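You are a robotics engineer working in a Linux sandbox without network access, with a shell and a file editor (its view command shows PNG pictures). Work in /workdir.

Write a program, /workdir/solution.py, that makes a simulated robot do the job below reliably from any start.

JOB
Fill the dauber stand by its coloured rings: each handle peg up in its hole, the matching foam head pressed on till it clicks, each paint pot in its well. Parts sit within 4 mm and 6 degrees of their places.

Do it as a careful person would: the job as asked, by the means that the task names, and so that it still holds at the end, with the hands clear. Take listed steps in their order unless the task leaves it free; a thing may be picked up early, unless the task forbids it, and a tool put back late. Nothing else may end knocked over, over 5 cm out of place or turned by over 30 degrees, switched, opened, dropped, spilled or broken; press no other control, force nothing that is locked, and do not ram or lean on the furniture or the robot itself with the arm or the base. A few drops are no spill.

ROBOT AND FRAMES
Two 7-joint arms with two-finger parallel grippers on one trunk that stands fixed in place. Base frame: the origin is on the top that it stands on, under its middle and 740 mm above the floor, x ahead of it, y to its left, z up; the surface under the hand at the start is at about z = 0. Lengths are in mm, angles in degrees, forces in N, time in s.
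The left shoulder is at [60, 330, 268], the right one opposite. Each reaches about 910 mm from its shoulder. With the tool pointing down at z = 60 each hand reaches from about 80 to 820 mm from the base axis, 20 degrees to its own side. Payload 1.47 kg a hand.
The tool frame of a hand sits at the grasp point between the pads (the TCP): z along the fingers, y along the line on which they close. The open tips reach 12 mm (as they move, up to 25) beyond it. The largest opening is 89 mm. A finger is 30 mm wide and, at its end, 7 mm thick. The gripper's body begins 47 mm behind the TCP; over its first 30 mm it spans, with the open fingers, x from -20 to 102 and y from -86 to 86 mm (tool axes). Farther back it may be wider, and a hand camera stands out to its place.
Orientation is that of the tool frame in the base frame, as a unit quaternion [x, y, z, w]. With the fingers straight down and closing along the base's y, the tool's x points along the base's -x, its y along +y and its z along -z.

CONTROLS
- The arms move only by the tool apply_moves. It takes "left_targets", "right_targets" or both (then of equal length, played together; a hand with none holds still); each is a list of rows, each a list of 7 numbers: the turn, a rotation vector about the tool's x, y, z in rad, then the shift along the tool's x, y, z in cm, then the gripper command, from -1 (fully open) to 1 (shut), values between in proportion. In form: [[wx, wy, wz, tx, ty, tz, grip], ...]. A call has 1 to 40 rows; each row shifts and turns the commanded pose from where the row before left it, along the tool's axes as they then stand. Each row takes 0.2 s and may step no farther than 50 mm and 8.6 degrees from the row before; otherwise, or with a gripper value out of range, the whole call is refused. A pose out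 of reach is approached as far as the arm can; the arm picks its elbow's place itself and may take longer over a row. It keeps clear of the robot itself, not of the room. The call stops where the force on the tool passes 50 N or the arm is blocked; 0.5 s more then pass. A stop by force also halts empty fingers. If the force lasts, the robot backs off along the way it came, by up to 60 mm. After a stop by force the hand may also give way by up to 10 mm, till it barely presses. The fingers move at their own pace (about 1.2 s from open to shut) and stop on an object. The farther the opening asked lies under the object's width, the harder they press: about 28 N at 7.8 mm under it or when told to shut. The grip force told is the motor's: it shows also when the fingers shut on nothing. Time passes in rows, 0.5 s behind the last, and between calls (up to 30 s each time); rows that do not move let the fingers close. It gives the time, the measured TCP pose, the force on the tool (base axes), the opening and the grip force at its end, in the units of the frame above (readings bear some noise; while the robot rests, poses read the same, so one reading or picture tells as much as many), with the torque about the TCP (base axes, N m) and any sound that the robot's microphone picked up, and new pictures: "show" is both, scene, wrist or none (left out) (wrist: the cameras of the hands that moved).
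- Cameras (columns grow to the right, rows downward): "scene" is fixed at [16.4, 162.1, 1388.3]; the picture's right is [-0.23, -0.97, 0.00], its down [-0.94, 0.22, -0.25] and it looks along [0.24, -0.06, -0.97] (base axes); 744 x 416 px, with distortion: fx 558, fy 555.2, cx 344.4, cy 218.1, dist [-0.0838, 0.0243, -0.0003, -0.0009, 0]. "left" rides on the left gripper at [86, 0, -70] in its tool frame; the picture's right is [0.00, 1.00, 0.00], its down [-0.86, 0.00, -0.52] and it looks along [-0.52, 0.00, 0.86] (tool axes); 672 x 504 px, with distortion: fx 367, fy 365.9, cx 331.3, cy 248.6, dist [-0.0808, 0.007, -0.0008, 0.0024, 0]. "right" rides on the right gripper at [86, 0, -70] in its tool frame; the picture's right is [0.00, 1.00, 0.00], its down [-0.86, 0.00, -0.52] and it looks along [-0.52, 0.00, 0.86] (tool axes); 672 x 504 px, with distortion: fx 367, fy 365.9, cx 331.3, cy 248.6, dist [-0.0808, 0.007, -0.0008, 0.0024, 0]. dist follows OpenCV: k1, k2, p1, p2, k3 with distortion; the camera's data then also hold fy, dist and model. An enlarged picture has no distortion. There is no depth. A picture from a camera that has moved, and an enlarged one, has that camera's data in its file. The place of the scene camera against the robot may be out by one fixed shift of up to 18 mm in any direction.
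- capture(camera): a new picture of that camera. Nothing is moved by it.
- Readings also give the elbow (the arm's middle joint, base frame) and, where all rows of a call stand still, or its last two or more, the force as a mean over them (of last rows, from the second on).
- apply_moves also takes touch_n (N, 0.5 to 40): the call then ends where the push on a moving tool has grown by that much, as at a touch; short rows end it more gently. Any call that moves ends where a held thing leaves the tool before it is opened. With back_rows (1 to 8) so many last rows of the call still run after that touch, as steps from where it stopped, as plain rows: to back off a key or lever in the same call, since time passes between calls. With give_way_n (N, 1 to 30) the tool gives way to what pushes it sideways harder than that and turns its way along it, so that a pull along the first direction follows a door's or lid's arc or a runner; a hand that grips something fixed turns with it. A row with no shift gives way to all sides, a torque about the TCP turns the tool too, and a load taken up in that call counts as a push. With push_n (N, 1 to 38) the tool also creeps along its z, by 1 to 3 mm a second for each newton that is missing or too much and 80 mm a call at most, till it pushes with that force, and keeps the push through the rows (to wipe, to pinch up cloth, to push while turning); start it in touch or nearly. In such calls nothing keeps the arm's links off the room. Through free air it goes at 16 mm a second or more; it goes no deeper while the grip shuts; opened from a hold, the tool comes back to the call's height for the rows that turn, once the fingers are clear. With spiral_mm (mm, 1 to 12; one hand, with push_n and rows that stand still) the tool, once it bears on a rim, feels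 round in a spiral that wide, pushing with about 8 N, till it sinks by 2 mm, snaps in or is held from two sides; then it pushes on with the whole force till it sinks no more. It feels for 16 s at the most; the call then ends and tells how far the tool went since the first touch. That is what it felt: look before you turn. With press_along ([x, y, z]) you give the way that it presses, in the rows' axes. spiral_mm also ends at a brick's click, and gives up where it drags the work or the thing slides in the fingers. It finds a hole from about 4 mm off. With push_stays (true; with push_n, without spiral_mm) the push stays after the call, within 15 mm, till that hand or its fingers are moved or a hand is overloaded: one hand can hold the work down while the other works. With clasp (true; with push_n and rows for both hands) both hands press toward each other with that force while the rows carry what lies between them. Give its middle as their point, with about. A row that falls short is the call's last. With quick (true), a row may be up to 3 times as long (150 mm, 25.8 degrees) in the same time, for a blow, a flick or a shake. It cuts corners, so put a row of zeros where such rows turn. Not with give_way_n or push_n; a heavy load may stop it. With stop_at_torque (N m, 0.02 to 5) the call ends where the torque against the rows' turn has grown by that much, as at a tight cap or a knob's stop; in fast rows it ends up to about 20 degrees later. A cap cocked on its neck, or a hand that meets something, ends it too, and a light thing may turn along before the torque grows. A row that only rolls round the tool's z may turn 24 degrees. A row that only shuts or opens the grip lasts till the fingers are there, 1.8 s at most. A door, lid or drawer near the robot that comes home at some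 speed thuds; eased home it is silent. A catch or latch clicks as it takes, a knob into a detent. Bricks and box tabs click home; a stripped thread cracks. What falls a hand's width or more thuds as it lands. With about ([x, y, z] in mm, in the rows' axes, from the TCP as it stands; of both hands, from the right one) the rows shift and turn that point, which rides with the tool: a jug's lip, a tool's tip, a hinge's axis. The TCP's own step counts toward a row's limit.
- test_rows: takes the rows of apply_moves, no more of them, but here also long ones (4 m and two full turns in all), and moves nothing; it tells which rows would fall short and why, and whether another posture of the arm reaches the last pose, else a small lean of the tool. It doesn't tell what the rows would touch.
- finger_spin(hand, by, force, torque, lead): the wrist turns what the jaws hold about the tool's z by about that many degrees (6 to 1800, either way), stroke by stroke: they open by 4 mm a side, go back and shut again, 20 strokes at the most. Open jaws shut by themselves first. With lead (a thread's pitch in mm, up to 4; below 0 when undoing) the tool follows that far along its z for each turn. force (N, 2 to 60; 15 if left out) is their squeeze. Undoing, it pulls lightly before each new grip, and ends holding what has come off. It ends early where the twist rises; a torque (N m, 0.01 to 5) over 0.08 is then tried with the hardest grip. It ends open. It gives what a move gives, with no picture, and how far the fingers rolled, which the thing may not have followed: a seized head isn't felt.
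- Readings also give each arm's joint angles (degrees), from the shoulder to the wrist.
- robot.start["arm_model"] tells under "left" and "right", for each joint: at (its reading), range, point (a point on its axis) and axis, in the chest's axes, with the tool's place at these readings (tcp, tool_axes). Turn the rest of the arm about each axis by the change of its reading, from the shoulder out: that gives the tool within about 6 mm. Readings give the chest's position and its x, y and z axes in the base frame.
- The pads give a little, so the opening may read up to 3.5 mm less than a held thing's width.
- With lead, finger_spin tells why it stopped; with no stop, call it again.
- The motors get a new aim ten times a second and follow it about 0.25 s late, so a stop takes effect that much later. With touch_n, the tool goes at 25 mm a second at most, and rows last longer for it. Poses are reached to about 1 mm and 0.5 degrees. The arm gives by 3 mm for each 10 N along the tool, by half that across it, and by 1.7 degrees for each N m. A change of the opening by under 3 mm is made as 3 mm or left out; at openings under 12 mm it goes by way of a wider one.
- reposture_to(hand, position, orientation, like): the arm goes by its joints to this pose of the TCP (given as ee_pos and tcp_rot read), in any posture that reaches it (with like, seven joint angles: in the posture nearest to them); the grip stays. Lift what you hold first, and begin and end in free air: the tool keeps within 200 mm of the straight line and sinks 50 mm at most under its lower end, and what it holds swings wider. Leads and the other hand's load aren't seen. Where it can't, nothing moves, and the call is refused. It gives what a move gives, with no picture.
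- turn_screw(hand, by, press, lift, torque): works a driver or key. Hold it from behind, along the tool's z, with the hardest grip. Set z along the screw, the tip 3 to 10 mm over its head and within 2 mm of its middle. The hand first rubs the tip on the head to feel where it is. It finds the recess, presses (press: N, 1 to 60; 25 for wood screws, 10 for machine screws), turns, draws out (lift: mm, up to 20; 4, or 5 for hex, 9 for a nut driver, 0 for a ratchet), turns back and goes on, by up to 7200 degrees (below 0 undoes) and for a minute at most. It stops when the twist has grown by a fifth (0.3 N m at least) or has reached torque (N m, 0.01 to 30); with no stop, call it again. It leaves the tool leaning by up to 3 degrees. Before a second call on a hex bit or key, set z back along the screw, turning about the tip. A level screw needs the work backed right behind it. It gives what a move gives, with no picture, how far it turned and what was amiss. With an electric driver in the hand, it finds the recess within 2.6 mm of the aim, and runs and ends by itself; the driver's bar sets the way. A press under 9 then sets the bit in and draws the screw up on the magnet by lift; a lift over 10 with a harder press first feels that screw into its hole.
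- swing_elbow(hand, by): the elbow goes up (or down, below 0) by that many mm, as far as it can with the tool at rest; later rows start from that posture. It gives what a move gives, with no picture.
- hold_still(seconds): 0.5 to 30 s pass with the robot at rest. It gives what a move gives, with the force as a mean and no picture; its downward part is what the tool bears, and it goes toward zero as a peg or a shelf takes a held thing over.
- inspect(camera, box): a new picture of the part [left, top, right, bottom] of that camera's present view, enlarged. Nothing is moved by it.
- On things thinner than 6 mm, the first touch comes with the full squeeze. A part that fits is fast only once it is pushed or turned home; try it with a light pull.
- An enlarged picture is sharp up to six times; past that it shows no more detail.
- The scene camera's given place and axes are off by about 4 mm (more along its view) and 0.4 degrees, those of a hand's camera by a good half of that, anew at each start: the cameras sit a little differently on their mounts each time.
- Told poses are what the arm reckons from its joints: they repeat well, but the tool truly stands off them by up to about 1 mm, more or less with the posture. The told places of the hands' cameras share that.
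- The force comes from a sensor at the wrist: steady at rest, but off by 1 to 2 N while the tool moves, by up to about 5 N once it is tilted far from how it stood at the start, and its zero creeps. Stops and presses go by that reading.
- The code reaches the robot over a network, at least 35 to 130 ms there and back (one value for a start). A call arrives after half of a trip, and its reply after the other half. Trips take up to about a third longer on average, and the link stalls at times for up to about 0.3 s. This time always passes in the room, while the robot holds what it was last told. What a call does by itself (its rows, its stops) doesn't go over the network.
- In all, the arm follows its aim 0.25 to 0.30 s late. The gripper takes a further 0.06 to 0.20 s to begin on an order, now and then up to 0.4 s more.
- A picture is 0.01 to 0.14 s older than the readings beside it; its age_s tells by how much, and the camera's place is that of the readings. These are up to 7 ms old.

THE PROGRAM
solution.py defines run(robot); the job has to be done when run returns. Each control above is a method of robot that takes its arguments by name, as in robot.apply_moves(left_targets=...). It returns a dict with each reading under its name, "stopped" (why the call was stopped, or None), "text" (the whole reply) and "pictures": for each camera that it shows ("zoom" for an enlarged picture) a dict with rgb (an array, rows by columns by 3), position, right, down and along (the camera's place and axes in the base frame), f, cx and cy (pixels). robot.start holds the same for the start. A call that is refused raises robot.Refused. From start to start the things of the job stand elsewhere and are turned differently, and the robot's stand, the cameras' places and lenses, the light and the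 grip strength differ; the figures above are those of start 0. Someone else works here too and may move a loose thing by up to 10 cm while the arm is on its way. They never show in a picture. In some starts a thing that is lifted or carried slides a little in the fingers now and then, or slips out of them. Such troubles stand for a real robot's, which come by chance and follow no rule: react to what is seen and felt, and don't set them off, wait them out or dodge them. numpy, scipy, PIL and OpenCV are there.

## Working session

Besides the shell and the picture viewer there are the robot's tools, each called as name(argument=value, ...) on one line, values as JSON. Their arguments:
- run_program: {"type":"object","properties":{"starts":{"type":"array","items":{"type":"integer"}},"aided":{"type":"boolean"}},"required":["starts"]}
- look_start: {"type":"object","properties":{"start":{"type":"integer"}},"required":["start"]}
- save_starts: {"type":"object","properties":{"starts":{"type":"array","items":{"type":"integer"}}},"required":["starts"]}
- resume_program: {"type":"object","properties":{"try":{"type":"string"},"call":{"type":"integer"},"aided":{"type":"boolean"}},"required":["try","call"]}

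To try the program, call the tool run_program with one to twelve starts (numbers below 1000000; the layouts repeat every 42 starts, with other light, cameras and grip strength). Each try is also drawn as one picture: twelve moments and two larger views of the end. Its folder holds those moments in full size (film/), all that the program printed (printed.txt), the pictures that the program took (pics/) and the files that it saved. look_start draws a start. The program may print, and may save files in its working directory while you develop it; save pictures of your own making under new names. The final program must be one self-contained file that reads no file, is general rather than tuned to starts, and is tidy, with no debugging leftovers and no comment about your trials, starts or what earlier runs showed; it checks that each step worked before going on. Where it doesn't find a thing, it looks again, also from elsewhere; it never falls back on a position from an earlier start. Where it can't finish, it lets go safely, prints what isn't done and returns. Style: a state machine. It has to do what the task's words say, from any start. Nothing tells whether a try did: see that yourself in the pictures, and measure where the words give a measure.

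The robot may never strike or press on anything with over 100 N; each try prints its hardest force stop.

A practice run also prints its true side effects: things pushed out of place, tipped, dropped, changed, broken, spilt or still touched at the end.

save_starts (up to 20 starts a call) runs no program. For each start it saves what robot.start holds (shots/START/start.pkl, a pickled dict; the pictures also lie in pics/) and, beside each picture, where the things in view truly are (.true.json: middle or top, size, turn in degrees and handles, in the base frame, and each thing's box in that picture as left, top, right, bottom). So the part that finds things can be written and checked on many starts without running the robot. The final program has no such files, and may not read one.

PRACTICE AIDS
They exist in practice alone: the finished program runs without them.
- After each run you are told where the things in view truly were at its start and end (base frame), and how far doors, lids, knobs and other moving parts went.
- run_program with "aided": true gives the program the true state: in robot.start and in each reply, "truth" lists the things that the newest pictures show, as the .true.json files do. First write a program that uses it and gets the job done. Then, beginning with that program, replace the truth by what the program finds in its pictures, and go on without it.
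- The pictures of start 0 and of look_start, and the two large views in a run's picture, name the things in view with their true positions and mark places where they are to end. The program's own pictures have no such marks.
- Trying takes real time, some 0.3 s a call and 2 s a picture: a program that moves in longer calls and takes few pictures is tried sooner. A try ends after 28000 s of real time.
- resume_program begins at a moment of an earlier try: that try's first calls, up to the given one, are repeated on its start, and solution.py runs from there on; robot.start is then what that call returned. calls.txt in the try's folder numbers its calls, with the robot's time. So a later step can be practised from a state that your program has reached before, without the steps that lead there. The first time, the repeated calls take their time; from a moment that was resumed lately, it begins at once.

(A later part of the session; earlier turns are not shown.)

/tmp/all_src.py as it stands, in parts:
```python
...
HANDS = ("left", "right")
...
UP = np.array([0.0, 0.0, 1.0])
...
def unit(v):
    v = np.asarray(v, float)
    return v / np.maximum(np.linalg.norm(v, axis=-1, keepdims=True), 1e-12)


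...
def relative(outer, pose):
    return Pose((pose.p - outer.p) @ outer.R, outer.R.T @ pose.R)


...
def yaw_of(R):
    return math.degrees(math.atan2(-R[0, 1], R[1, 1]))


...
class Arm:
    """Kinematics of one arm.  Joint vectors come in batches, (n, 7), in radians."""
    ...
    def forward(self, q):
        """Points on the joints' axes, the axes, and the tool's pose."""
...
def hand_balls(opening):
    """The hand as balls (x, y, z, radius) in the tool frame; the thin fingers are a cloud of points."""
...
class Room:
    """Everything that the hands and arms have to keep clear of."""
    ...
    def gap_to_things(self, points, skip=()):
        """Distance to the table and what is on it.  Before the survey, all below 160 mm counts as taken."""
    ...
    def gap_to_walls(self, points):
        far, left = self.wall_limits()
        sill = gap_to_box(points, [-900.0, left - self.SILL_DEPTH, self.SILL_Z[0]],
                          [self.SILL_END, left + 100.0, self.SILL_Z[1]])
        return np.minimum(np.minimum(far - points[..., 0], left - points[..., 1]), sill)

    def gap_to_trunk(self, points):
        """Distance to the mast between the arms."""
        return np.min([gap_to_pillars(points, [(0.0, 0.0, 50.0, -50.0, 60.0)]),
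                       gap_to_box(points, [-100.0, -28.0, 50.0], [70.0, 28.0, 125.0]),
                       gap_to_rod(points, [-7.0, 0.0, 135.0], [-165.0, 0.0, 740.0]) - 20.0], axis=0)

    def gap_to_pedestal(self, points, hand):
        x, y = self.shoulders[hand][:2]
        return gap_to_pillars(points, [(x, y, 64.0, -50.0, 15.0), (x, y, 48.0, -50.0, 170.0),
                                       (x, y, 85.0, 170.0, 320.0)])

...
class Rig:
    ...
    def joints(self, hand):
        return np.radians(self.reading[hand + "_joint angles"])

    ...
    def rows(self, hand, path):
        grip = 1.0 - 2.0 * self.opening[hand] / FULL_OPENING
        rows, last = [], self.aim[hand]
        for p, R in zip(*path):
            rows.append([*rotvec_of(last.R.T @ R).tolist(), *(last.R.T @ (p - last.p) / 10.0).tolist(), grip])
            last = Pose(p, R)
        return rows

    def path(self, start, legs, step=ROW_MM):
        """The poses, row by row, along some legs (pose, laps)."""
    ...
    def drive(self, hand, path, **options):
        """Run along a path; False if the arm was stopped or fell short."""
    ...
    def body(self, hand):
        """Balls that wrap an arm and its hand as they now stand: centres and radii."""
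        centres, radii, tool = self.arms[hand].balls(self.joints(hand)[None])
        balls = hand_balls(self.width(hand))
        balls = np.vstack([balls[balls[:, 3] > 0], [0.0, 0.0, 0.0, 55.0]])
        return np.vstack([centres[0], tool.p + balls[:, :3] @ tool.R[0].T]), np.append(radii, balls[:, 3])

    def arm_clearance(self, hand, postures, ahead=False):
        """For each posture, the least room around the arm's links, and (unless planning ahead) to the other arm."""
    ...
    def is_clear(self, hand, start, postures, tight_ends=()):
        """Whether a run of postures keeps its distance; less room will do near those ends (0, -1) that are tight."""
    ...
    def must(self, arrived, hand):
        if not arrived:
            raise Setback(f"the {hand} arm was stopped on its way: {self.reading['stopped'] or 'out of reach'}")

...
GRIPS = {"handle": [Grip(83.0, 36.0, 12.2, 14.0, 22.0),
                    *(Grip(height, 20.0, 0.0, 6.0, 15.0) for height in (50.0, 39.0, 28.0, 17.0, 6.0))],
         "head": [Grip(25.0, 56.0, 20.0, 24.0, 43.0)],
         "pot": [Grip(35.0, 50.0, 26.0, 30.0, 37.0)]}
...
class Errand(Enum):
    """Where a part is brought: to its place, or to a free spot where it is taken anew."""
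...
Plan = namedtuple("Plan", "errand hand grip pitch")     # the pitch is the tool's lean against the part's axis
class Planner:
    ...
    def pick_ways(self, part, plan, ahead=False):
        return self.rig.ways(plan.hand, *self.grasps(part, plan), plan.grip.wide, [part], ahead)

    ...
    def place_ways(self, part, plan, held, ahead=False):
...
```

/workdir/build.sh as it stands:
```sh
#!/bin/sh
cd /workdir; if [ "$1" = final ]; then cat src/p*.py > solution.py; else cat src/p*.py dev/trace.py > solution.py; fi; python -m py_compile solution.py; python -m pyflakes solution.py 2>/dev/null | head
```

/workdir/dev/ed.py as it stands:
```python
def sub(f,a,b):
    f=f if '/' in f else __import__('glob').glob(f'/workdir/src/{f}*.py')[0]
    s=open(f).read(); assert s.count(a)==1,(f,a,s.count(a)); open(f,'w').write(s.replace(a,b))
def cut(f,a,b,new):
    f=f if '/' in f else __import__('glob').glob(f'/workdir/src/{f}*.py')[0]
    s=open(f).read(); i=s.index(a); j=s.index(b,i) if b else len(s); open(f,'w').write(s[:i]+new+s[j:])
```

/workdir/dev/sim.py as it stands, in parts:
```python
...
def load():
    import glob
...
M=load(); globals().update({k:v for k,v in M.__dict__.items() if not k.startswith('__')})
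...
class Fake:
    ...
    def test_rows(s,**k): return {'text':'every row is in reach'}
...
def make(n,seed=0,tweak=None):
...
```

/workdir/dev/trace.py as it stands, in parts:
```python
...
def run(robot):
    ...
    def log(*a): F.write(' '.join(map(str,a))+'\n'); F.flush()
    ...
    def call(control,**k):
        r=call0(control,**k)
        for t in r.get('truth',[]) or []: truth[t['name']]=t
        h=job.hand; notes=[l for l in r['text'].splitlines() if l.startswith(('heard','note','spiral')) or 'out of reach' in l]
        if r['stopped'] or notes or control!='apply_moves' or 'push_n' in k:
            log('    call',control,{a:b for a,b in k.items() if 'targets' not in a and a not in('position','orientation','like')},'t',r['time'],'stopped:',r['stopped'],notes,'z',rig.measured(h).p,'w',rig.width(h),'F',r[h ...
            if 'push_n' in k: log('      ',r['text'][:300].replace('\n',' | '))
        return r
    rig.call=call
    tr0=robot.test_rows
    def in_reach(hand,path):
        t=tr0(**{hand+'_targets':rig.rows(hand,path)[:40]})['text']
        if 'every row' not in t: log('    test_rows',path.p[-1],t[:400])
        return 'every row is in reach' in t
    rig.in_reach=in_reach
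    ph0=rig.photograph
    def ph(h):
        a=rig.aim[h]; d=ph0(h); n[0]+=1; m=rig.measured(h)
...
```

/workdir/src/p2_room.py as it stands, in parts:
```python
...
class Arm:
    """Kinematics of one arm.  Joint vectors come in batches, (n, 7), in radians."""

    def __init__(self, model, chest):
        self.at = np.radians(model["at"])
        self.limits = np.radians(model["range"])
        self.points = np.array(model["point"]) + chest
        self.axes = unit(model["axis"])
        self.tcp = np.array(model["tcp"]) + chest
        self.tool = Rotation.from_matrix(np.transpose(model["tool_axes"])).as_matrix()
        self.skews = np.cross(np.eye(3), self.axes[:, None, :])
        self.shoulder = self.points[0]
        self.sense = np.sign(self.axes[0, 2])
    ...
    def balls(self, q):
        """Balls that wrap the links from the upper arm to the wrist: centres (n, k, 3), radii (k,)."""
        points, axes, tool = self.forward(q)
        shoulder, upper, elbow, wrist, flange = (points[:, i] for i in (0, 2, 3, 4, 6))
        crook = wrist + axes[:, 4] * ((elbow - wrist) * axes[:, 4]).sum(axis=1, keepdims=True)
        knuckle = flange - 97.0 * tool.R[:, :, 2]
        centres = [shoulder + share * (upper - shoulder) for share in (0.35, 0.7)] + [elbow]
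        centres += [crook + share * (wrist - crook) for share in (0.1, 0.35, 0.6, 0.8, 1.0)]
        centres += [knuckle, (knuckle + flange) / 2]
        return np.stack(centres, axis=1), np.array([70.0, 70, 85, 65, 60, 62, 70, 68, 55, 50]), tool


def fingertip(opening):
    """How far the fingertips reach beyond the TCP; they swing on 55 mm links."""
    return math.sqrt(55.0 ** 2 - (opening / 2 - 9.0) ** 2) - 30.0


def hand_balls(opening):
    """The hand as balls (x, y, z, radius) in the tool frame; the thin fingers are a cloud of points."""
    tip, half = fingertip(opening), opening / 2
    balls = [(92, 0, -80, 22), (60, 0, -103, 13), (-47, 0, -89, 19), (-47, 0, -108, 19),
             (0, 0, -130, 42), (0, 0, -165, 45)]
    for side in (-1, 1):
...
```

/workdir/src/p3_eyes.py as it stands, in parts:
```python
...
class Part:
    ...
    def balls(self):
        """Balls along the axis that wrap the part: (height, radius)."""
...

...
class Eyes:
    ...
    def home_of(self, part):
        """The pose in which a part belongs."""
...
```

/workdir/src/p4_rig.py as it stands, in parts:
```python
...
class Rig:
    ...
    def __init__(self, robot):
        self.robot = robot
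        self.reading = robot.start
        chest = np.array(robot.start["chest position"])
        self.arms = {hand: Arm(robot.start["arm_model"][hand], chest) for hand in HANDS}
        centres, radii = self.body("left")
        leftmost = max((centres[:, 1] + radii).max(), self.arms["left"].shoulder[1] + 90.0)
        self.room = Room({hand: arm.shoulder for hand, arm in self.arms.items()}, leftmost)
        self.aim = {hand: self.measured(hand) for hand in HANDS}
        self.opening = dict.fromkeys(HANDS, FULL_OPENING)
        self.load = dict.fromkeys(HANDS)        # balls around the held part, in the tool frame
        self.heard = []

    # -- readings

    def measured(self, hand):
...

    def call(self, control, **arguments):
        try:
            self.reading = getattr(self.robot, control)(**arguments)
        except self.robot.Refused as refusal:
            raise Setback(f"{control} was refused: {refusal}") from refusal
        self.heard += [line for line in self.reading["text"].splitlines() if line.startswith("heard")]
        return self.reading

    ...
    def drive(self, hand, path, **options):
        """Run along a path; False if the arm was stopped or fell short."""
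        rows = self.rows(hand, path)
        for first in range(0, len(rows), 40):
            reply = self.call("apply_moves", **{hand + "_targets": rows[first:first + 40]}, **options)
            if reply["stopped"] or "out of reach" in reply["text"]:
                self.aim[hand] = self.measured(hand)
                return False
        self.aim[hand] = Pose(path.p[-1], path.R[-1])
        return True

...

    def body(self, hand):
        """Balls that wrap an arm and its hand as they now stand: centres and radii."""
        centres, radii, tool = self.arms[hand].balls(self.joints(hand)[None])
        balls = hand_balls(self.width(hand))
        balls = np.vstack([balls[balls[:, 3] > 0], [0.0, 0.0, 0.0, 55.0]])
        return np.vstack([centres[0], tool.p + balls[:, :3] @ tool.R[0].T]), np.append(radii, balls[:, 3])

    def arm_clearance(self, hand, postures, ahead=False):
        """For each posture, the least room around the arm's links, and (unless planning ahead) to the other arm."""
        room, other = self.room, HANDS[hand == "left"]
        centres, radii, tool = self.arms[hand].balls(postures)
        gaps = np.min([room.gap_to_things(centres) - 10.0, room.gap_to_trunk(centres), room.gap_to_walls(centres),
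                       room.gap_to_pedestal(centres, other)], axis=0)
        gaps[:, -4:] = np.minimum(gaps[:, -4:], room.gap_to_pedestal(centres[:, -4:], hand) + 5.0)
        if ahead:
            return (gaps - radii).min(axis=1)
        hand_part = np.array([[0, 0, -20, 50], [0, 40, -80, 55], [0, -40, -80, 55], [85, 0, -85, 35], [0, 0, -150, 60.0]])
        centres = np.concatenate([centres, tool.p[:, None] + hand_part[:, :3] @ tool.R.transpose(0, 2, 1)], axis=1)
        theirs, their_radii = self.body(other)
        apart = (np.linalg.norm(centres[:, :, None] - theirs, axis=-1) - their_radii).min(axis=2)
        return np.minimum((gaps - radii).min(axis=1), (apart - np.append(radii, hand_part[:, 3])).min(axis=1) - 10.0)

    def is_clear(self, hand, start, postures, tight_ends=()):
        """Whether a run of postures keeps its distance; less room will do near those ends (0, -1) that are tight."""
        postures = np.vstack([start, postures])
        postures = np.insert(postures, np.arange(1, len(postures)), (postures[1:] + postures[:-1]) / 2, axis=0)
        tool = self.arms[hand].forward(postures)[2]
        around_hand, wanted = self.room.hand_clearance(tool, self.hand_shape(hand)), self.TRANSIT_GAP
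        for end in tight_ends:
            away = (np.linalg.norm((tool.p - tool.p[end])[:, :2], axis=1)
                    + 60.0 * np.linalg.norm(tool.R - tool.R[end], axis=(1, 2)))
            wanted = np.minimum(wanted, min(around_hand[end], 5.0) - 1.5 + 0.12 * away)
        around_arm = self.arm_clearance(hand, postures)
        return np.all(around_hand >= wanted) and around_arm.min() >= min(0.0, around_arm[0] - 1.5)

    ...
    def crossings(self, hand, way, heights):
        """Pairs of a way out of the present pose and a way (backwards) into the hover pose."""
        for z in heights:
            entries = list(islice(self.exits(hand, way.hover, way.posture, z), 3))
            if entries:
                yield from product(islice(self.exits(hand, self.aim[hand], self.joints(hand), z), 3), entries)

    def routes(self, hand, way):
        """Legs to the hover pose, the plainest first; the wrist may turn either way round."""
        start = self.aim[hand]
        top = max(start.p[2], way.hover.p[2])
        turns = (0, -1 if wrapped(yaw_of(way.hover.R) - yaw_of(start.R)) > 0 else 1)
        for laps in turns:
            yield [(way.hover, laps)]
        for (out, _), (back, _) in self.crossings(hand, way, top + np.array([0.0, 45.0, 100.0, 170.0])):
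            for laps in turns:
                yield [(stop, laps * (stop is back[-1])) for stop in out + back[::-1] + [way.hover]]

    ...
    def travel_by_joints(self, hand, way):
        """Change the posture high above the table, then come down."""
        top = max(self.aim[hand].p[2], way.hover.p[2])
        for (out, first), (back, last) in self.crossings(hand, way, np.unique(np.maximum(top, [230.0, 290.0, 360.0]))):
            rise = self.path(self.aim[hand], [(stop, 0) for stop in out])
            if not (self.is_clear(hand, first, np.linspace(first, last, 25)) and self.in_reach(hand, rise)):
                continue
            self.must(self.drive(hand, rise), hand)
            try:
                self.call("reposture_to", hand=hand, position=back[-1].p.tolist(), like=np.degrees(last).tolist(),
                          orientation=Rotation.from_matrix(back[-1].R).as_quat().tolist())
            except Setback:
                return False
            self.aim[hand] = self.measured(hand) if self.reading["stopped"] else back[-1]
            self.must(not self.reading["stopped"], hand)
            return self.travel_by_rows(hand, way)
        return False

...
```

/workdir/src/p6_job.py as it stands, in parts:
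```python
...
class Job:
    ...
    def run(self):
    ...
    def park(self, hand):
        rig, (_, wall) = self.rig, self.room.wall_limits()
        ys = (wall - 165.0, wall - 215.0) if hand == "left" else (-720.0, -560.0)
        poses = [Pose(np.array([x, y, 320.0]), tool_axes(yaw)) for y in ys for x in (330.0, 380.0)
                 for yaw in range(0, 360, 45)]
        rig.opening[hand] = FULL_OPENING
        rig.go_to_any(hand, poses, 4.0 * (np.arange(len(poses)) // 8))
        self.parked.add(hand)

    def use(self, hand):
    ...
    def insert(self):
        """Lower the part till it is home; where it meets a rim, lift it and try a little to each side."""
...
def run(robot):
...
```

View /tmp/g.png

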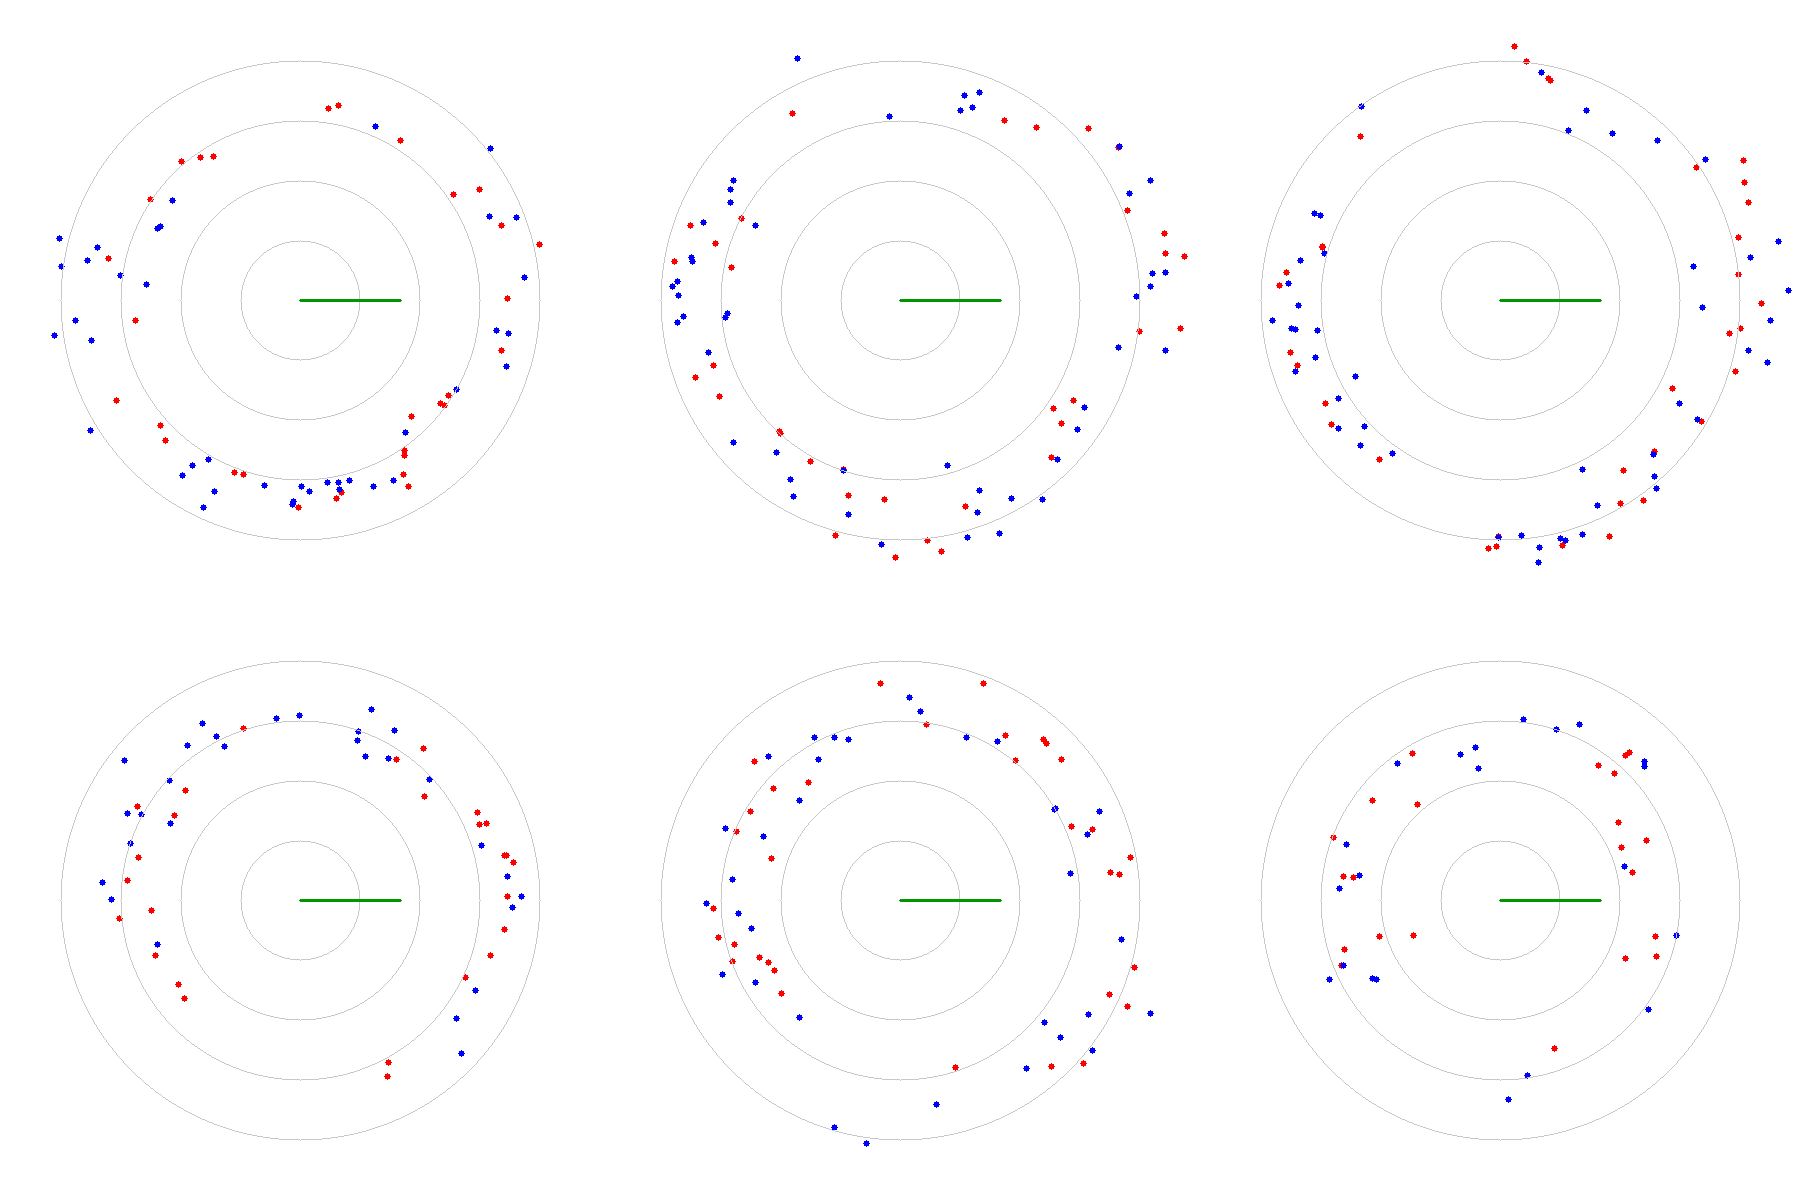

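```bash
cd /workdir/dev; cat > g4.py <<'EOF'
import pickle,numpy as np
from scipy.optimize import least_squares
np.set_printoptions(precision=0,suppress=True,linewidth=200)
B,OK=pickle.load(open('/tmp/guard.pkl','rb'))
B=[b for b in B if 'other' in b['why']]
def stack(L): return {k:np.array([b[k] for b in L]) for k in ('P','A','p','R','Po','Ao','po','Ro')}
SB,SO=stack(B),stack(OK[::2])
def frames(P,A,p,R):
    def fr(o,z,y): return (o,np.stack([np.cross(y,z),y,z],axis=2))
    n=len(P); I=np.broadcast_to(np.eye(3),(n,3,3))
    return dict(base=(P[:,0]*[1,1,0],I),l1=fr(P[:,0],A[:,0],A[:,1]),l2=fr(P[:,0],A[:,2],A[:,1]),l3=fr(P[:,3],A[:,2],A[:,3]),l4=fr(P[:,3],A[:,4],A[:,3]),
      l5=fr(P[:,4],A[:,4],A[:,5]),l6=fr(P[:,6],A[:,6],A[:,5]),tool=(p,R))
print(SB['Ao'][0]*100,SB['Ao'][-1]*100,SB['A'][0]*100)
own=[('tool',0,55,-10,25),('tool',0,-55,-10,25),('tool',0,50,-80,40),('tool',0,-50,-80,40),('tool',90,0,-80,35),('tool',0,0,-130,55),('tool',0,0,-190,55),('l6',0,20,-97,60),('l6',0,-20,-97,60),('l5',0,30,0,60),('l5',0,-30,0,60),('l5',0,0,-110,60),('l5',0,0,-230,60)]
oth=[('base',0,0,20,75),('base',0,0,90,70),('base',0,0,150,70),('l1',0,40,0,80),('l1',0,-40,0,80),('l1',0,0,70,70),('l2',0,20,100,70),('l2',0,0,180,70),('l3',0,30,0,70),('l3',0,-30,0,70),('l4',0,0,100,60)]
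x0=np.array([o[1:] for o in own+oth],float)
def mk(S): return frames(S['P'],S['A'],S['p'],S['R']),frames(S['Po'],S['Ao'],S['po'],S['Ro'])
FB,FO=mk(SB),mk(SO)
def gaps(x,F):
    x=x.reshape(-1,4); a=np.stack([F[0][o[0]][0]+F[0][o[0]][1]@v[:3] for o,v in zip(own,x)],1); b=np.stack([F[1][o[0]][0]+F[1][o[0]][1]@v[:3] for o,v in zip(oth,x[len(own):])],1)
    return (np.linalg.norm(a[:,:,None]-b[:,None],axis=-1)-x[:len(own),3,None]-x[len(own):,3]).reshape(len(a),-1)
def soft(g,T): m=g.min(1); return m-T*np.log(np.exp(-(g-m[:,None])/T).sum(1))
x=x0.ravel()
for T in (10,5,2,1):
    r=least_squares(lambda x:np.concatenate([soft(gaps(x,FB),T),np.minimum(soft(gaps(x,FO),T),0),(x-x0.ravel())*.25]),x,loss='soft_l1',f_scale=5,max_nfev=25); x=r.x
    g=gaps(x,FB).min(1); print(T,np.percentile(g,[1,5,25,50,75,95,99]),(gaps(x,FO).min(1)<-5).mean())
g=gaps(x,FB); w=g.argmin(1); x=x.reshape(-1,4)
for i,o in enumerate(own): print(o[0],x[i],(w//len(oth)==i).sum())
for i,o in enumerate(oth): print(' ',o[0],x[len(own)+i],(w%len(oth)==i).sum())
EOF
time OMP_NUM_THREADS=2 python g4.py
```

```text
[[   0.    0.  100.]
 [  34.   94.    0.]
 [  -2.    1.  100.]
 [  82.   57.    1.]
 [  56.  -80.  -21.]
 [  82.   58.    0.]
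 [   0.    0. -100.]] [[   0.    0. -100.]
 [  -6.  100.    0.]
 [  45.    3.  -89.]
 [ -51.   83.  -23.]
 [ -86.  -48.   17.]
 [ -49.   87.    0.]
 [  -0.   -0.  100.]] [[   0.    0. -100.]
 [  92.   40.    0.]
 [ -18.   42.  -89.]
 [  97.   21.  -10.]
 [ -13.   85.   51.]
 [  95.   -3.   31.]
 [ -31.   -4.   95.]]
10 [-10.  -4.   1.   4.   8.  14.  19.] 0.0035714285714285713
5 [-10.  -5.  -1.   1.   4.  10.  16.] 0.002380952380952381
2 [-10.  -6.  -2.   0.   3.   8.  14.] 0.002380952380952381
1 [-10.  -6.  -2.   0.   2.   8.  14.] 0.002380952380952381
tool [ 3. 38.  0. 29.] 55
tool [ -0. -41.  -5.  27.] 56
tool [ -1.  73. -62.  22.] 70
tool [  1. -69. -62.  24.] 66
tool [ 92.   0. -77.  27.] 107
tool [ -26.    1. -101.   42.] 75
tool [   1.   -1. -248.   47.] 76
l6 [ -4.  -8. -86.  47.] 25
l6 [-2. -3. -5. 52.] 55
l5 [-1. 21. -2. 51.] 1
l5 [  9.  -7. -28.  49.] 19
l5 [ 31.   2. -78.  47.] 25
l5 [ -18.  -73. -247.  -30.] 5
  base [18. -1. 61. 61.] 11
  base [  2.   6. 115.  60.] 11
  base [ 20.  -3. 177.  44.] 34
  l1 [-14.  72.  12.  65.] 212
  l1 [ 20. -60.   1.  74.] 203
  l1 [ 5. 61. 95. 58.] 133
  l2 [ 60. 178. 108. -31.] 19
  l2 [ 10.  14. 172.  -5.] 2
  l3 [ 2.  2.  4. 55.] 2
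  l3 [-41. -86.  -6.  72.] 8
  l4 [ -0.  -0. 100.  60.] 0
real	2m28.441s
user	2m13.880s
sys	0m23.326s
```

```bash
cd /workdir/dev; cat > g5.py <<'EOF'
import pickle,numpy as np,sys
from scipy.optimize import least_squares
np.set_printoptions(precision=0,suppress=True,linewidth=200)
B,OK=pickle.load(open('/tmp/guard.pkl','rb'))
B=[b for b in B if 'other' in b['why']]
def stack(L): return {k:np.array([b[k] for b in L]) for k in ('P','A','p','R','Po','Ao','po','Ro')}
SB,SO=stack(B),stack(OK[::3])
mirror=int(sys.argv[1])
def frames(P,A,p,R):
    s=np.sign(A[:,0,2])[:,None]
    def fr(o,z,y): return (o,np.stack([np.cross(y,z*s),y*(s if mirror else 1),z*s],axis=2))
    n=len(P); I=np.broadcast_to(np.eye(3),(n,3,3))
    return dict(base=(P[:,0]*[1,1,0],I),l1=fr(P[:,0],A[:,0],A[:,1]),l2=fr(P[:,0],A[:,2],A[:,1]),l3=fr(P[:,3],A[:,2],A[:,3]),l4=fr(P[:,3],A[:,4],A[:,3]),
      l5=fr(P[:,4],A[:,4],A[:,5]),l6=fr(P[:,6],A[:,6],A[:,5]),tool=(p,R))
N=None
own=[('tool',N,40,-3,28),('tool',N,-40,-3,28),('tool',N,71,-62,23),('tool',N,-71,-62,23),('tool',92,N,-77,27),('tool',-26,N,-101,42),('tool',N,N,-160,50),('tool',N,N,-245,47),('l5',N,N,N,52),('l5',N,N,-78,50)]
oth=[('base',N,N,60,61),('base',N,N,115,60),('base',N,N,177,55),('l1',N,70,N,65),('l1',N,-60,N,70),('l2',N,60,95,58),('l2',N,20,190,55),('l3',N,40,N,60),('l3',N,-40,N,60)]
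free=np.array([[v is not None for v in o[1:]] for o in own+oth]); X0=np.array([[v or 0 for v in o[1:]] for o in own+oth],float)
def mk(S): return frames(S['P'],S['A'],S['p'],S['R']),frames(S['Po'],S['Ao'],S['po'],S['Ro'])
FB,FO=mk(SB),mk(SO)
def full(x): X=X0.copy(); X[free]=x; return X
def gaps(x,F):
    x=full(x); a=np.stack([F[0][o[0]][0]+F[0][o[0]][1]@v[:3] for o,v in zip(own,x)],1); b=np.stack([F[1][o[0]][0]+F[1][o[0]][1]@v[:3] for o,v in zip(oth,x[len(own):])],1)
    return (np.linalg.norm(a[:,:,None]-b[:,None],axis=-1)-x[:len(own),3,None]-x[len(own):,3]).reshape(len(a),-1)
def soft(g,T): m=g.min(1); return m-T*np.log(np.exp(-(g-m[:,None])/T).sum(1))
x=x0=X0[free]
for T in (4,1):
    r=least_squares(lambda x:np.concatenate([soft(gaps(x,FB),T),np.minimum(soft(gaps(x,FO),T),0),(x-x0)*.4]),x,loss='soft_l1',f_scale=5,max_nfev=15); x=r.x
    g=gaps(x,FB).min(1); print(T,np.percentile(g,[1,5,25,50,75,95,99]),(gaps(x,FO).min(1)<-5).mean())
g=gaps(x,FB); w=g.argmin(1); x=full(x)
for i,o in enumerate(own): print(o[0],x[i],(w//len(oth)==i).sum())
for i,o in enumerate(oth): print(' ',o[0],x[len(own)+i],(w%len(oth)==i).sum())
EOF
(OMP_NUM_THREADS=1 python g5.py 0 > /tmp/a0 &  OMP_NUM_THREADS=1 python g5.py 1 >/tmp/a1; wait); paste /tmp/a0 /tmp/a1 | expand -t 60
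```

```text
4 [-9. -6. -2.  0.  4.  9. 14.] 0.0                         4 [-8. -6. -2.  1.  3.  9. 13.] 0.0
1 [-10.  -6.  -3.  -0.   3.   8.  13.] 0.0                  1 [-10.  -7.  -3.   0.   2.   8.  14.] 0.0
tool [ 0. 46.  8. 22.] 42                                   tool [ 0. 43.  1. 24.] 48
tool [  0. -37.  -6.  32.] 70                               tool [  0. -38. -10.  31.] 66
tool [  0.  68. -61.  25.] 75                               tool [  0.  71. -64.  22.] 73
tool [  0. -75. -62.  20.] 60                               tool [  0. -76. -65.  18.] 62
tool [ 90.   0. -79.  28.] 121                              tool [ 91.   0. -81.  25.] 118
tool [-24.   0. -98.  44.] 97                               tool [ -27.    0. -101.   40.] 91
tool [   0.    0. -145.   55.] 57                           tool [   0.    0. -147.   53.] 55
tool [   0.    0. -246.   49.] 102                          tool [   0.    0. -247.   47.] 106
l5 [ 0.  0.  0. 60.] 11                                     l5 [ 0.  0.  0. 62.] 16
l5 [  0.   0. -78.  50.] 0                                  l5 [  0.   0. -78.  50.] 0
  base [ 0.  0. 55. 74.] 10                                   base [ 0.  0. 57. 74.] 8
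  base [  0.   0. 163.  65.] 49                               base [  0.   0. 126.  64.] 14
  base [  0.   0. 256.  63.] 44                               base [  0.   0. 183.  63.] 31
  l1 [ 0. 85.  0. 47.] 190                                    l1 [ 0. 85.  0. 49.] 321
  l1 [  0. -75.   0.  52.] 174                                l1 [ 0. 23.  0. 64.] 77
  l2 [ 0. 55. 90. 69.] 155                                    l2 [ 0. 58. 94. 68.] 181
  l2 [  0. -11. 144.  80.] 12                                 l2 [  0.  13. 190.  47.] 2
  l3 [ 0. 35.  0. 54.] 1                                      l3 [ 0. 35.  0. 54.] 1
  l3 [  0. -40.   0.  60.] 0                                  l3 [  0. -40.   0.  60.] 0
```

```bash
cd /workdir; cat > /tmp/e1.py <<'EOF'
from ed import *
sub('p2','''        return np.stack(centres, axis=1), np.array([70.0, 70, 85, 65, 60, 62, 70, 68, 55, 50]), tool
''','''        return np.stack(centres, axis=1), np.array([70.0, 70, 85, 65, 60, 62, 70, 68, 55, 50]), tool

    def hull(self, q):
        """The same from the pedestal to the fingers, as wide as the robot itself keeps one arm from the other."""
        (points, axes, _), (links, radii, tool) = self.forward(q), self.balls(q)
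        shoulder, across, along = points[:, 0], axes[:, 1], unit(points[:, 2] - points[:, 0])
        base = [shoulder - depth * UP for depth in (210.0, 145.0, 85.0, 0.0)]
        base += [shoulder + side * aside * across + up * along
                 for aside, up in ((82.0, 0.0), (57.0, 92.0)) for side in (-1, 1)]
        hand = tool.p[:, None] + self.HAND_HULL[:, :3] @ tool.R.transpose(0, 2, 1)
        return (np.concatenate([np.stack(base, axis=1), links, hand], axis=1),
                np.concatenate([[74.0, 65, 65, 65, 52, 52, 69, 69], radii, self.HAND_HULL[:, 3]]))
''')
sub('p2','''(n, 7), in radians."""
''','''(n, 7), in radians."""
    HAND_HULL = np.array([[0, 42, 0, 31], [0, -42, 0, 31], [0, 72, -63, 28], [0, -72, -63, 28], [90, 0, -80, 32],
                          [-25, 0, -100, 47], [0, 0, -146, 59.0]])
''')
cut('p4','    def body(self, hand):','    def is_clear','''    def arm_clearance(self, hand, postures, ahead=False):
        """For each posture, the least room around the arm; for planning ahead, the other arm counts as parked."""
        room, other = self.room, HANDS[hand == "left"]
        centres, radii, _ = self.arms[hand].balls(postures)
        gaps = np.min([room.gap_to_things(centres) - 10.0, room.gap_to_trunk(centres), room.gap_to_walls(centres)], axis=0)
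        gaps[:, -4:] = np.minimum(gaps[:, -4:], room.gap_to_pedestal(centres[:, -4:], hand) + 5.0)
        ours, our_radii = self.arms[hand].hull(postures)
        theirs, their_radii = self.arms[other].hull((self.parking[other] if ahead else self.joints(other))[None])
        apart = np.linalg.norm(ours[:, :, None] - theirs, axis=-1) - their_radii - our_radii[:, None]
        return np.minimum((gaps - radii).min(axis=1), apart.min(axis=(1, 2)))

''')
sub('p4','''        centres, radii = self.body("left")
        leftmost = max((centres[:, 1] + radii).max(), self.arms["left"].shoulder[1] + 90.0)
        self.room = Room({hand: arm.shoulder for hand, arm in self.arms.items()}, leftmost)
''','''        centres, radii = self.arms["left"].hull(self.joints("left")[None])
        self.room = Room({hand: arm.shoulder for hand, arm in self.arms.items()}, (centres[0, :, 1] + radii).max())
        self.parking = {hand: self.joints(hand) for hand in HANDS}      # the posture in which each arm last waited
''')
sub('p4','''        self.heard = []

''','''        self.heard = []
        self.verdicts = {}                      # on the paths that were tested since the last move

''')
sub('p4','''    def call(self, control, **arguments):
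''','''    def call(self, control, **arguments):
        self.verdicts.clear()
''')
sub('p4','''        rows = self.rows(hand, path)
        return "every row is in reach" in self.robot.test_rows(**{hand + "_targets": rows[:40]})["text"]
''','''        rows = self.rows(hand, path)[:40]
        key = hand, str(rows)
        if key not in self.verdicts:
            self.verdicts[key] = self.robot.test_rows(**{hand + "_targets": rows})["text"]
        return "every row is in reach" in self.verdicts[key]
''')
sub('p4','''        for z in heights:
            entries = list(islice(self.exits(hand, way.hover, way.posture, z), 3))
            if entries:
                yield from product(islice(self.exits(hand, self.aim[hand], self.joints(hand), z), 3), entries)
''','''        start = self.aim[hand]
        for z in heights:
            entries = list(islice(self.exits(hand, way.hover, way.posture, z), 3))
            exits = ((stops, last) for stops, last in self.exits(hand, start, self.joints(hand), z)
                     if self.in_reach(hand, self.path(start, [(stop, 0) for stop in stops])))
            if entries:
                yield from ((out, entry) for out in islice(exits, 3) for entry in entries)
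''')
sub('p4','''            rise = self.path(self.aim[hand], [(stop, 0) for stop in out])
            if not (self.is_clear(hand, first, np.linspace(first, last, 25)) and self.in_reach(hand, rise)):
                continue
            self.must(self.drive(hand, rise), hand)
''','''            if not self.is_clear(hand, first, np.linspace(first, last, 25)):
                continue
            self.must(self.drive(hand, self.path(self.aim[hand], [(stop, 0) for stop in out])), hand)
''')
sub('p6','''        self.parked.add(hand)
''','''        rig.parking[hand] = rig.joints(hand)
        self.parked.add(hand)
''')
cut('/workdir/dev/trace.py','    tr0=robot.test_rows','    ph0=','''    ir0=rig.in_reach
    def in_reach(hand,path):
        k=len(rig.verdicts); r=ir0(hand,path)
        if not r and len(rig.verdicts)>k: log('    test_rows',path.p[-1],list(rig.verdicts.values())[-1][:400])
        return r
    rig.in_reach=in_reach
''')
EOF
PYTHONPATH=dev python /tmp/e1.py; ./build.sh; cat > dev/g6.py <<'EOF'
import pickle,re,sys,numpy as np
sys.path.insert(0,'/workdir/dev')
from sim import *
np.set_printoptions(precision=0,suppress=True,linewidth=200)
B,OK=pickle.load(open('/tmp/guard.pkl','rb'))
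A={}
for r in ('030_start2025','030_start2030'):
    D=pickle.load(open(f'/workdir/runs/{r}/guard.pkl','rb'))
    A[r]={h:Arm(D['model'][h],np.array(D['chest'])) for h in HANDS}
def gap(b):
    a=A[b['run']]; c,r=a[b['h']].hull(b['q'][None]); d,s=a[HANDS[b['h']=='left']].hull(b['qo'][None])
    g=np.linalg.norm(c[0][:,None]-d[0],axis=-1)-s-r[:,None]; return g.min(),np.unravel_index(g.argmin(),g.shape)
for h in HANDS:
    G=[gap(b) for b in B if 'other' in b['why'] and b['h']==h]; g=np.array([x[0] for x in G]); print(h,len(g),np.percentile(g,[1,5,25,50,75,95,99,100]))
    for k in sorted({x[1] for x in G}):
        v=[x[0] for x in G if x[1]==k]
        if len(v)>5: print('   ',tuple(map(int,k)),len(v),np.percentile(v,[0,50,100]))
room=Room({h:a.shoulder for h,a in A[r].items()},600)
v=[]
for b in B:
    if 'body' in b['why']:
        c,rr,t=A[b['run']][b['h']].balls(b['q'][None]); g=room.gap_to_trunk(c)[0]-rr
        hb=hand_balls(89.); pts=t.p+hb[:,:3]@t.R[0].T
        v.append((g.min(),g.argmin(),(room.gap_to_trunk(pts)-hb[:,3]-4).min(),gap(b)[0],b['p'][2]))
v=np.array(v); print(np.percentile(np.minimum(v[:,0],v[:,2]),[1,5,25,50,75,95,99,100])); print(v[np.argsort(-np.minimum(v[:,0],v[:,2]))][:20])
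EOF
cd dev; python g6.py
```

```text
left 373 [-17. -15. -10.  -8.  -5.   1.   6.  11.]
    (15, 5) 8 [-19.  -8.  -3.]
    (16, 5) 37 [-16. -10.   5.]
    (16, 7) 39 [-13.  -9.   3.]
    (17, 5) 8 [-10.  -6.  -3.]
    (18, 7) 9 [-16.  -9.   2.]
    (19, 5) 18 [-11.  -8.   4.]
    (19, 7) 16 [-13.  -8.   5.]
    (20, 5) 25 [-16.  -7.   7.]
    (20, 7) 13 [-9. -7.  3.]
    (21, 5) 16 [-14. -11.  -1.]
    (21, 7) 20 [-11.  -7.  -3.]
    (22, 5) 31 [-14.  -7.  11.]
    (22, 7) 23 [-17.  -8.   9.]
    (23, 5) 26 [-17.  -8.   6.]
    (23, 7) 30 [-15.  -6.   6.]
    (24, 5) 24 [-16.  -8.   0.]
right 262 [-17. -15. -11.  -9.  -5.   1.   4.   5.]
    (16, 4) 18 [-17. -10.  -2.]
    (17, 4) 9 [-11. -10.  -7.]
    (18, 3) 6 [-16.  -7.   4.]
    (18, 4) 18 [-12.  -7.   5.]
    (19, 4) 15 [-12.  -9.   2.]
    (20, 4) 21 [-15. -10.  -3.]
    (21, 2) 8 [-11.  -9.   0.]
    (21, 4) 11 [-13.  -8.  -1.]
    (22, 2) 15 [-14.  -7.   2.]
    (22, 3) 8 [-16.  -7.   2.]
    (22, 4) 24 [-17.  -8.   0.]
    (22, 6) 7 [-15. -11.  -6.]
    (23, 3) 9 [-12.  -3.   4.]
    (23, 4) 21 [-11.  -7.   1.]
    (24, 4) 19 [-16. -10.   1.]
[ 71.  95. 127. 142. 156. 172. 178. 179.]
[[179.   2. 219.  -7. 169.]
 [178.   2. 181.  -4.  81.]
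 [177.   2. 182.  -4.  83.]
 [175.   7. 204.  -3.  48.]
 [176.   2. 173. -11.  71.]
 [172.   2. 234.  -3. 152.]
 [172.   2. 176.  -6.  36.]
 [170.   2. 206. -11. 120.]
 [169.   2. 175.  -4.  82.]
 [167.   2. 204.   3.  78.]
 [166.   2. 227.  -5. 134.]
 [164.   2. 196.  -8.  24.]
 [164.   2. 191.  -5.  79.]
 [162.   2. 178.  -4.  25.]
 [168.   2. 161.  -7.  50.]
 [161.   2. 177.  -7.  88.]
 [160.   2. 188.  -4.  81.]
 [160.   2. 221.  -0.  25.]
 [159.   2. 183.  -3.  68.]
 [159.   2. 180.  -3.  69.]]
```

```bash
cd /workdir/dev; time OMP_NUM_THREADS=1 timeout 570 python sim.py all 2>&1 | cut -c1-200
```

```text
0 t 391 rep 3 cpu 33 l12 l0 l0 l12 l12 r0 r0 r0 r24 r24 r24 r24 r24 r18 l24
1 t 588 rep 2 cpu 75 l12 l0 l0 l0 l0 l12 l0 l24 r0 r24 r18 r24 r-62S r24 l18 l0S l0S l0S l0S l0S l0S l0S l0S l0S l0S l0S l0S l0S l0S
      1x [] Not done: red pot
2 t 388 rep 1 cpu 21 l12 l0 l0 l12 l12 r0 r24 r0 r18 r12 r18 r24 r24 l18 l24
3 t 396 rep 3 cpu 23 l12 l0 l0 l12 l12 r0 r0 r0 r18 l12 r24 r24 r24 r18 l24 l18
      1x [purple head] approach: no way for the left hand
4 t 385 rep 1 cpu 24 l12 l0 l0 l12 l12 r0 r12 r0 r18 r18 r18 r24 r24 l24 l18
5 t 398 rep 2 cpu 23 l12 l0 l0 l0 l0 l0 l12 r0 r0 l18 l18 r18 r24 r18 l24
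6 t 446 rep 1 cpu 37 l12 l0 l0 l12 l12 r0 r18 r0 r24 r-62S r24 r18 r24 r24 l18 l89L l-62S l24
7 t 414 rep 3 cpu 25 l12 l0 l0 l12 l12 l-62S l0 r0 r0 l12 r24 r18 r24 r24 l24 l18
8 t 386 rep 0 cpu 20 l18 l0 l12 l24 l18 r0 r12 r18 r12 r24 r24 r18 r24 l24 l24
9 t 406 rep 4 cpu 25 l12 l0 l0 l12 l12 l0 l18 r0 r0 l24 r24 r24 r24 r24 l24
10 t 423 rep 3 cpu 41 l12 l0 l0 l12 l12 r0 r12 r0 r-134L r-55S r0 r24 r24 r24 r24 l24 l24
11 t 402 rep 5 cpu 26 l12 l0 l0 l18 l24 r12 r24 r35 r12 r24 r24 r18 r24 l18 l24
12 t 385 rep 2 cpu 25 l12 l0 l0 l12 l12 r0 r18 r0 r18 r18 r24 r24 r24 l24 l24
13 t 406 rep 1 cpu 30 l0 l0 l0 l12 l12 r0 r18 r24 r0 r12 r18 r24 r-62S l18 l24 l24
14 t 395 rep 4 cpu 22 l12 l0 l0 l0 l0 l0 l0 l12 r0 r18 r18 r24 r24 r18 l18
15 t 727 rep 3 cpu 107 l12 l0 l0 l0 l0 l0 l12 r12 r12 r24 r24 r0S r0S r0S r0S r0S r0S r0S r0S r0S r0S r0S r0S r0S r0S r24 l0S l0S l0S l0S l0S l0S l0S l0S l0S l0S l0S l0S l0S l0S l18
      1x [] Not done: pink pot, green pot
16 t 409 rep 2 cpu 26 l12 l0 l0 l18 l24 r12 r35 r24 r12 r18 r24 r18 r24 r0S l18 l24
17 t 435 rep 4 cpu 37 l0 l0 l0 l18 l18 r0 r18 r0 r12 r-62S r0 r18 r24 r0S l18 l24 r18
      1x [] a view is left out: no way for the left hand
18 t 407 rep 2 cpu 28 l12 l0 l0 l12 l12 r0 r12 r24 r0 r35 r24 r24 r24 l24 l0S r18
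19 t 440 rep 5 cpu 40 l12 l0 l0 l12 l12 r0 r12 l35S l0 r0 r24 r18 r24 r-62S r24 l24 l18
20 t 386 rep 4 cpu 29 l12 l0 l0 l12 l12 r0 r12 r0 r18 r12 r24 r18 r24 l24 l24
21 t 377 rep 2 cpu 21 l12 l0 l0 l12 l12 r0 r12 r0 r12 r24 r24 r24 r18 l24 l24
22 t 451 rep 2 cpu 50 l12 l0 l0 l12 l12 r0 r-134L r-62S r0 r0 r18 r24 r24 r24 r-62S r24 l24 l18
23 t 388 rep 1 cpu 20 l12 l0 l0 l12 l12 r0 r12 r0 r18 r12 r18 r24 r24 l24 l24
24 t 386 rep 3 cpu 29 l12 l0 l0 l0 l0 l0 l35 r0 r12 r24 r24 r18 r18 l18 l24
25 t 389 rep 3 cpu 28 l12 l0 l0 l18 l24 r18 r24 r12 r12 r18 r18 r24 l18 l24 r24
26 t 425 rep 0 cpu 32 l12 l0 l0 l12 l12 r0 r12 r0 r18 r18 r24 r18 r24 l24 l89L l-62S l24
27 t 387 rep 3 cpu 26 l12 l0 l0 l18 l18 r0 r12 r0 r12 r12 r18 l18 l24 r24 r18
      1x [] a view is left out: no way for the left hand
28 t 436 rep 1 cpu 34 l12 l0 l0 l12 l12 r0 r12 r124L r-62S r0 r0 r18 r24 r24 r24 l24 l24
29 t 390 rep 1 cpu 20 l12 l0 l12 l24 l24 r12 r18 r12 r24 r24 r24 r24 r24 l18 l24
30 t 437 rep 0 cpu 43 l0 l0 l0 l12 l12 r113L r-55S r0 r0 r18 r0 r18 r24 r18 r24 r0S l18 l24
31 t 389 rep 0 cpu 21 l18 l12 l12 l24 l18 r0 r24 r12 r24 r24 r18 r24 r24 l24 l18
32 t 395 rep 1 cpu 21 l12 l0 l0 l18 l12 r0 r18 r0 r12 r35 r18 r24 r24 l24 l24
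real	9m30.015s
user	0m0.689s
sys	0m0.097s
```

```bash
cd /workdir/dev; cat > g7.py <<'EOF'
from sim import *
import sim
np.set_printoptions(precision=0,suppress=True,linewidth=200)
n=int(sys.argv[1]); f,job=make(n); M.print=print
p0=job.planner.plan
class Stop(Exception): pass
def plan(part,hands,fl):
    r=p0(part,hands,fl)
    if r.errand is Errand.STANDING and part.tilt<5: raise Stop
    return r
job.planner.plan=plan
try: job.run()
except Stop: pass
part=job.part; pl=job.planner; rig=job.rig
print(part.name,part.middle,job.eyes.home_of(part).p,job.room.stand,{h:np.degrees(rig.parking[h]) for h in HANDS},job.parked)
print([(p.name,p.middle) for p in job.room.parts.values() if p.placed and p.kind=='pot'])
hull0=Arm.hull
for shrink in (0,4,8,30):
  def hull(s,q):
      c,r=hull0(s,q); return c,r-shrink/2
  Arm.hull=hull
  for h in HANDS:
    o=[]
    for lean in (0,12,18,24,35,-12,-24):
        plan=Plan(Errand.HOME,h,GRIPS['pot'][0],lean); a=pl.pick_ways(part,plan,True); b=a and pl.place_ways(part,plan,relative(a[0].goal,part.pose),True)
        o.append(f"{lean}:{a[0].cost if a else -1:.0f}/{b[0].cost if b else -1:.0f}"+(f"({yaw_of(b[0].goal.R):.0f})" if b else ''))
    print(shrink,h,o)
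EOF
(OMP_NUM_THREADS=1 python g7.py 1 >/tmp/a0 & OMP_NUM_THREADS=1 python g7.py 15 > /tmp/a1; wait); cat /tmp/a0 /tmp/a1
```

```text
red pot [360. 550.  32.] [292. 308.  15.] Place(xy=array([318., 180.]), yaw=0.0) {'left': array([-65., -24.,  18., 124.,   7.,  79.,  86.]), 'right': array([-11.,  -1., -44., 103.,  -1.,  78.,  -9.])} {'right'}
[('white pot', array([292., 116.,  38.])), ('pink pot', array([292., 180.,  38.])), ('purple pot', array([292., 244.,  38.])), ('green pot', array([292.,  52.,  38.]))]
0 left ['0:3/-1', '12:2/-1', '18:3/-1', '24:4/-1', '35:6/-1', '-12:4/-1', '-24:5/-1']
0 right ['0:-1/-1', '12:-1/-1', '18:-1/-1', '24:-1/-1', '35:-1/-1', '-12:-1/-1', '-24:-1/-1']
4 left ['0:3/-1', '12:2/-1', '18:3/-1', '24:4/-1', '35:6/-1', '-12:4/-1', '-24:5/-1']
4 right ['0:-1/-1', '12:-1/-1', '18:-1/-1', '24:-1/-1', '35:-1/-1', '-12:-1/-1', '-24:-1/-1']
8 left ['0:3/-1', '12:2/-1', '18:3/-1', '24:4/-1', '35:6/-1', '-12:4/-1', '-24:5/-1']
8 right ['0:-1/-1', '12:-1/-1', '18:-1/-1', '24:-1/-1', '35:-1/-1', '-12:-1/-1', '-24:-1/-1']
30 left ['0:3/-1', '12:2/-1', '18:3/-1', '24:4/-1', '35:6/-1', '-12:4/-1', '-24:5/-1']
30 right ['0:-1/-1', '12:-1/-1', '18:-1/-1', '24:-1/-1', '35:-1/-1', '-12:-1/-1', '-24:-1/-1']
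green pot [ 413. -148.   32.] [292. 244.  15.] Place(xy=array([318., 180.]), yaw=0.0) {'left': array([-80., -27.,  30., 123.,  13.,  80.,  80.]), 'right': array([ 37., -17., -82., 102., -18.,  81.,  48.])} {'left'}
[('purple pot', array([292.,  52.,  38.]))]
0 left ['0:7/-1', '12:6/-1', '18:7/-1', '24:8/-1', '35:11/-1', '-12:6/-1', '-24:7/-1']
0 right ['0:2/-1', '12:2/-1', '18:2/-1', '24:3/-1', '35:6/-1', '-12:2/-1', '-24:5/-1']
4 left ['0:7/-1', '12:6/-1', '18:7/-1', '24:8/-1', '35:11/-1', '-12:6/-1', '-24:7/-1']
4 right ['0:2/-1', '12:2/-1', '18:2/25(15)', '24:3/-1', '35:6/-1', '-12:2/-1', '-24:5/-1']
8 left ['0:7/-1', '12:6/-1', '18:7/-1', '24:8/-1', '35:11/-1', '-12:6/-1', '-24:7/-1']
8 right ['0:2/-1', '12:2/-1', '18:2/24(15)', '24:3/-1', '35:6/-1', '-12:2/-1', '-24:5/-1']
30 left ['0:7/-1', '12:6/-1', '18:7/-1', '24:8/-1', '35:11/-1', '-12:6/-1', '-24:7/-1']
30 right ['0:2/-1', '12:2/-1', '18:2/18(15)', '24:3/-1', '35:6/-1', '-12:2/-1', '-24:5/-1']
```

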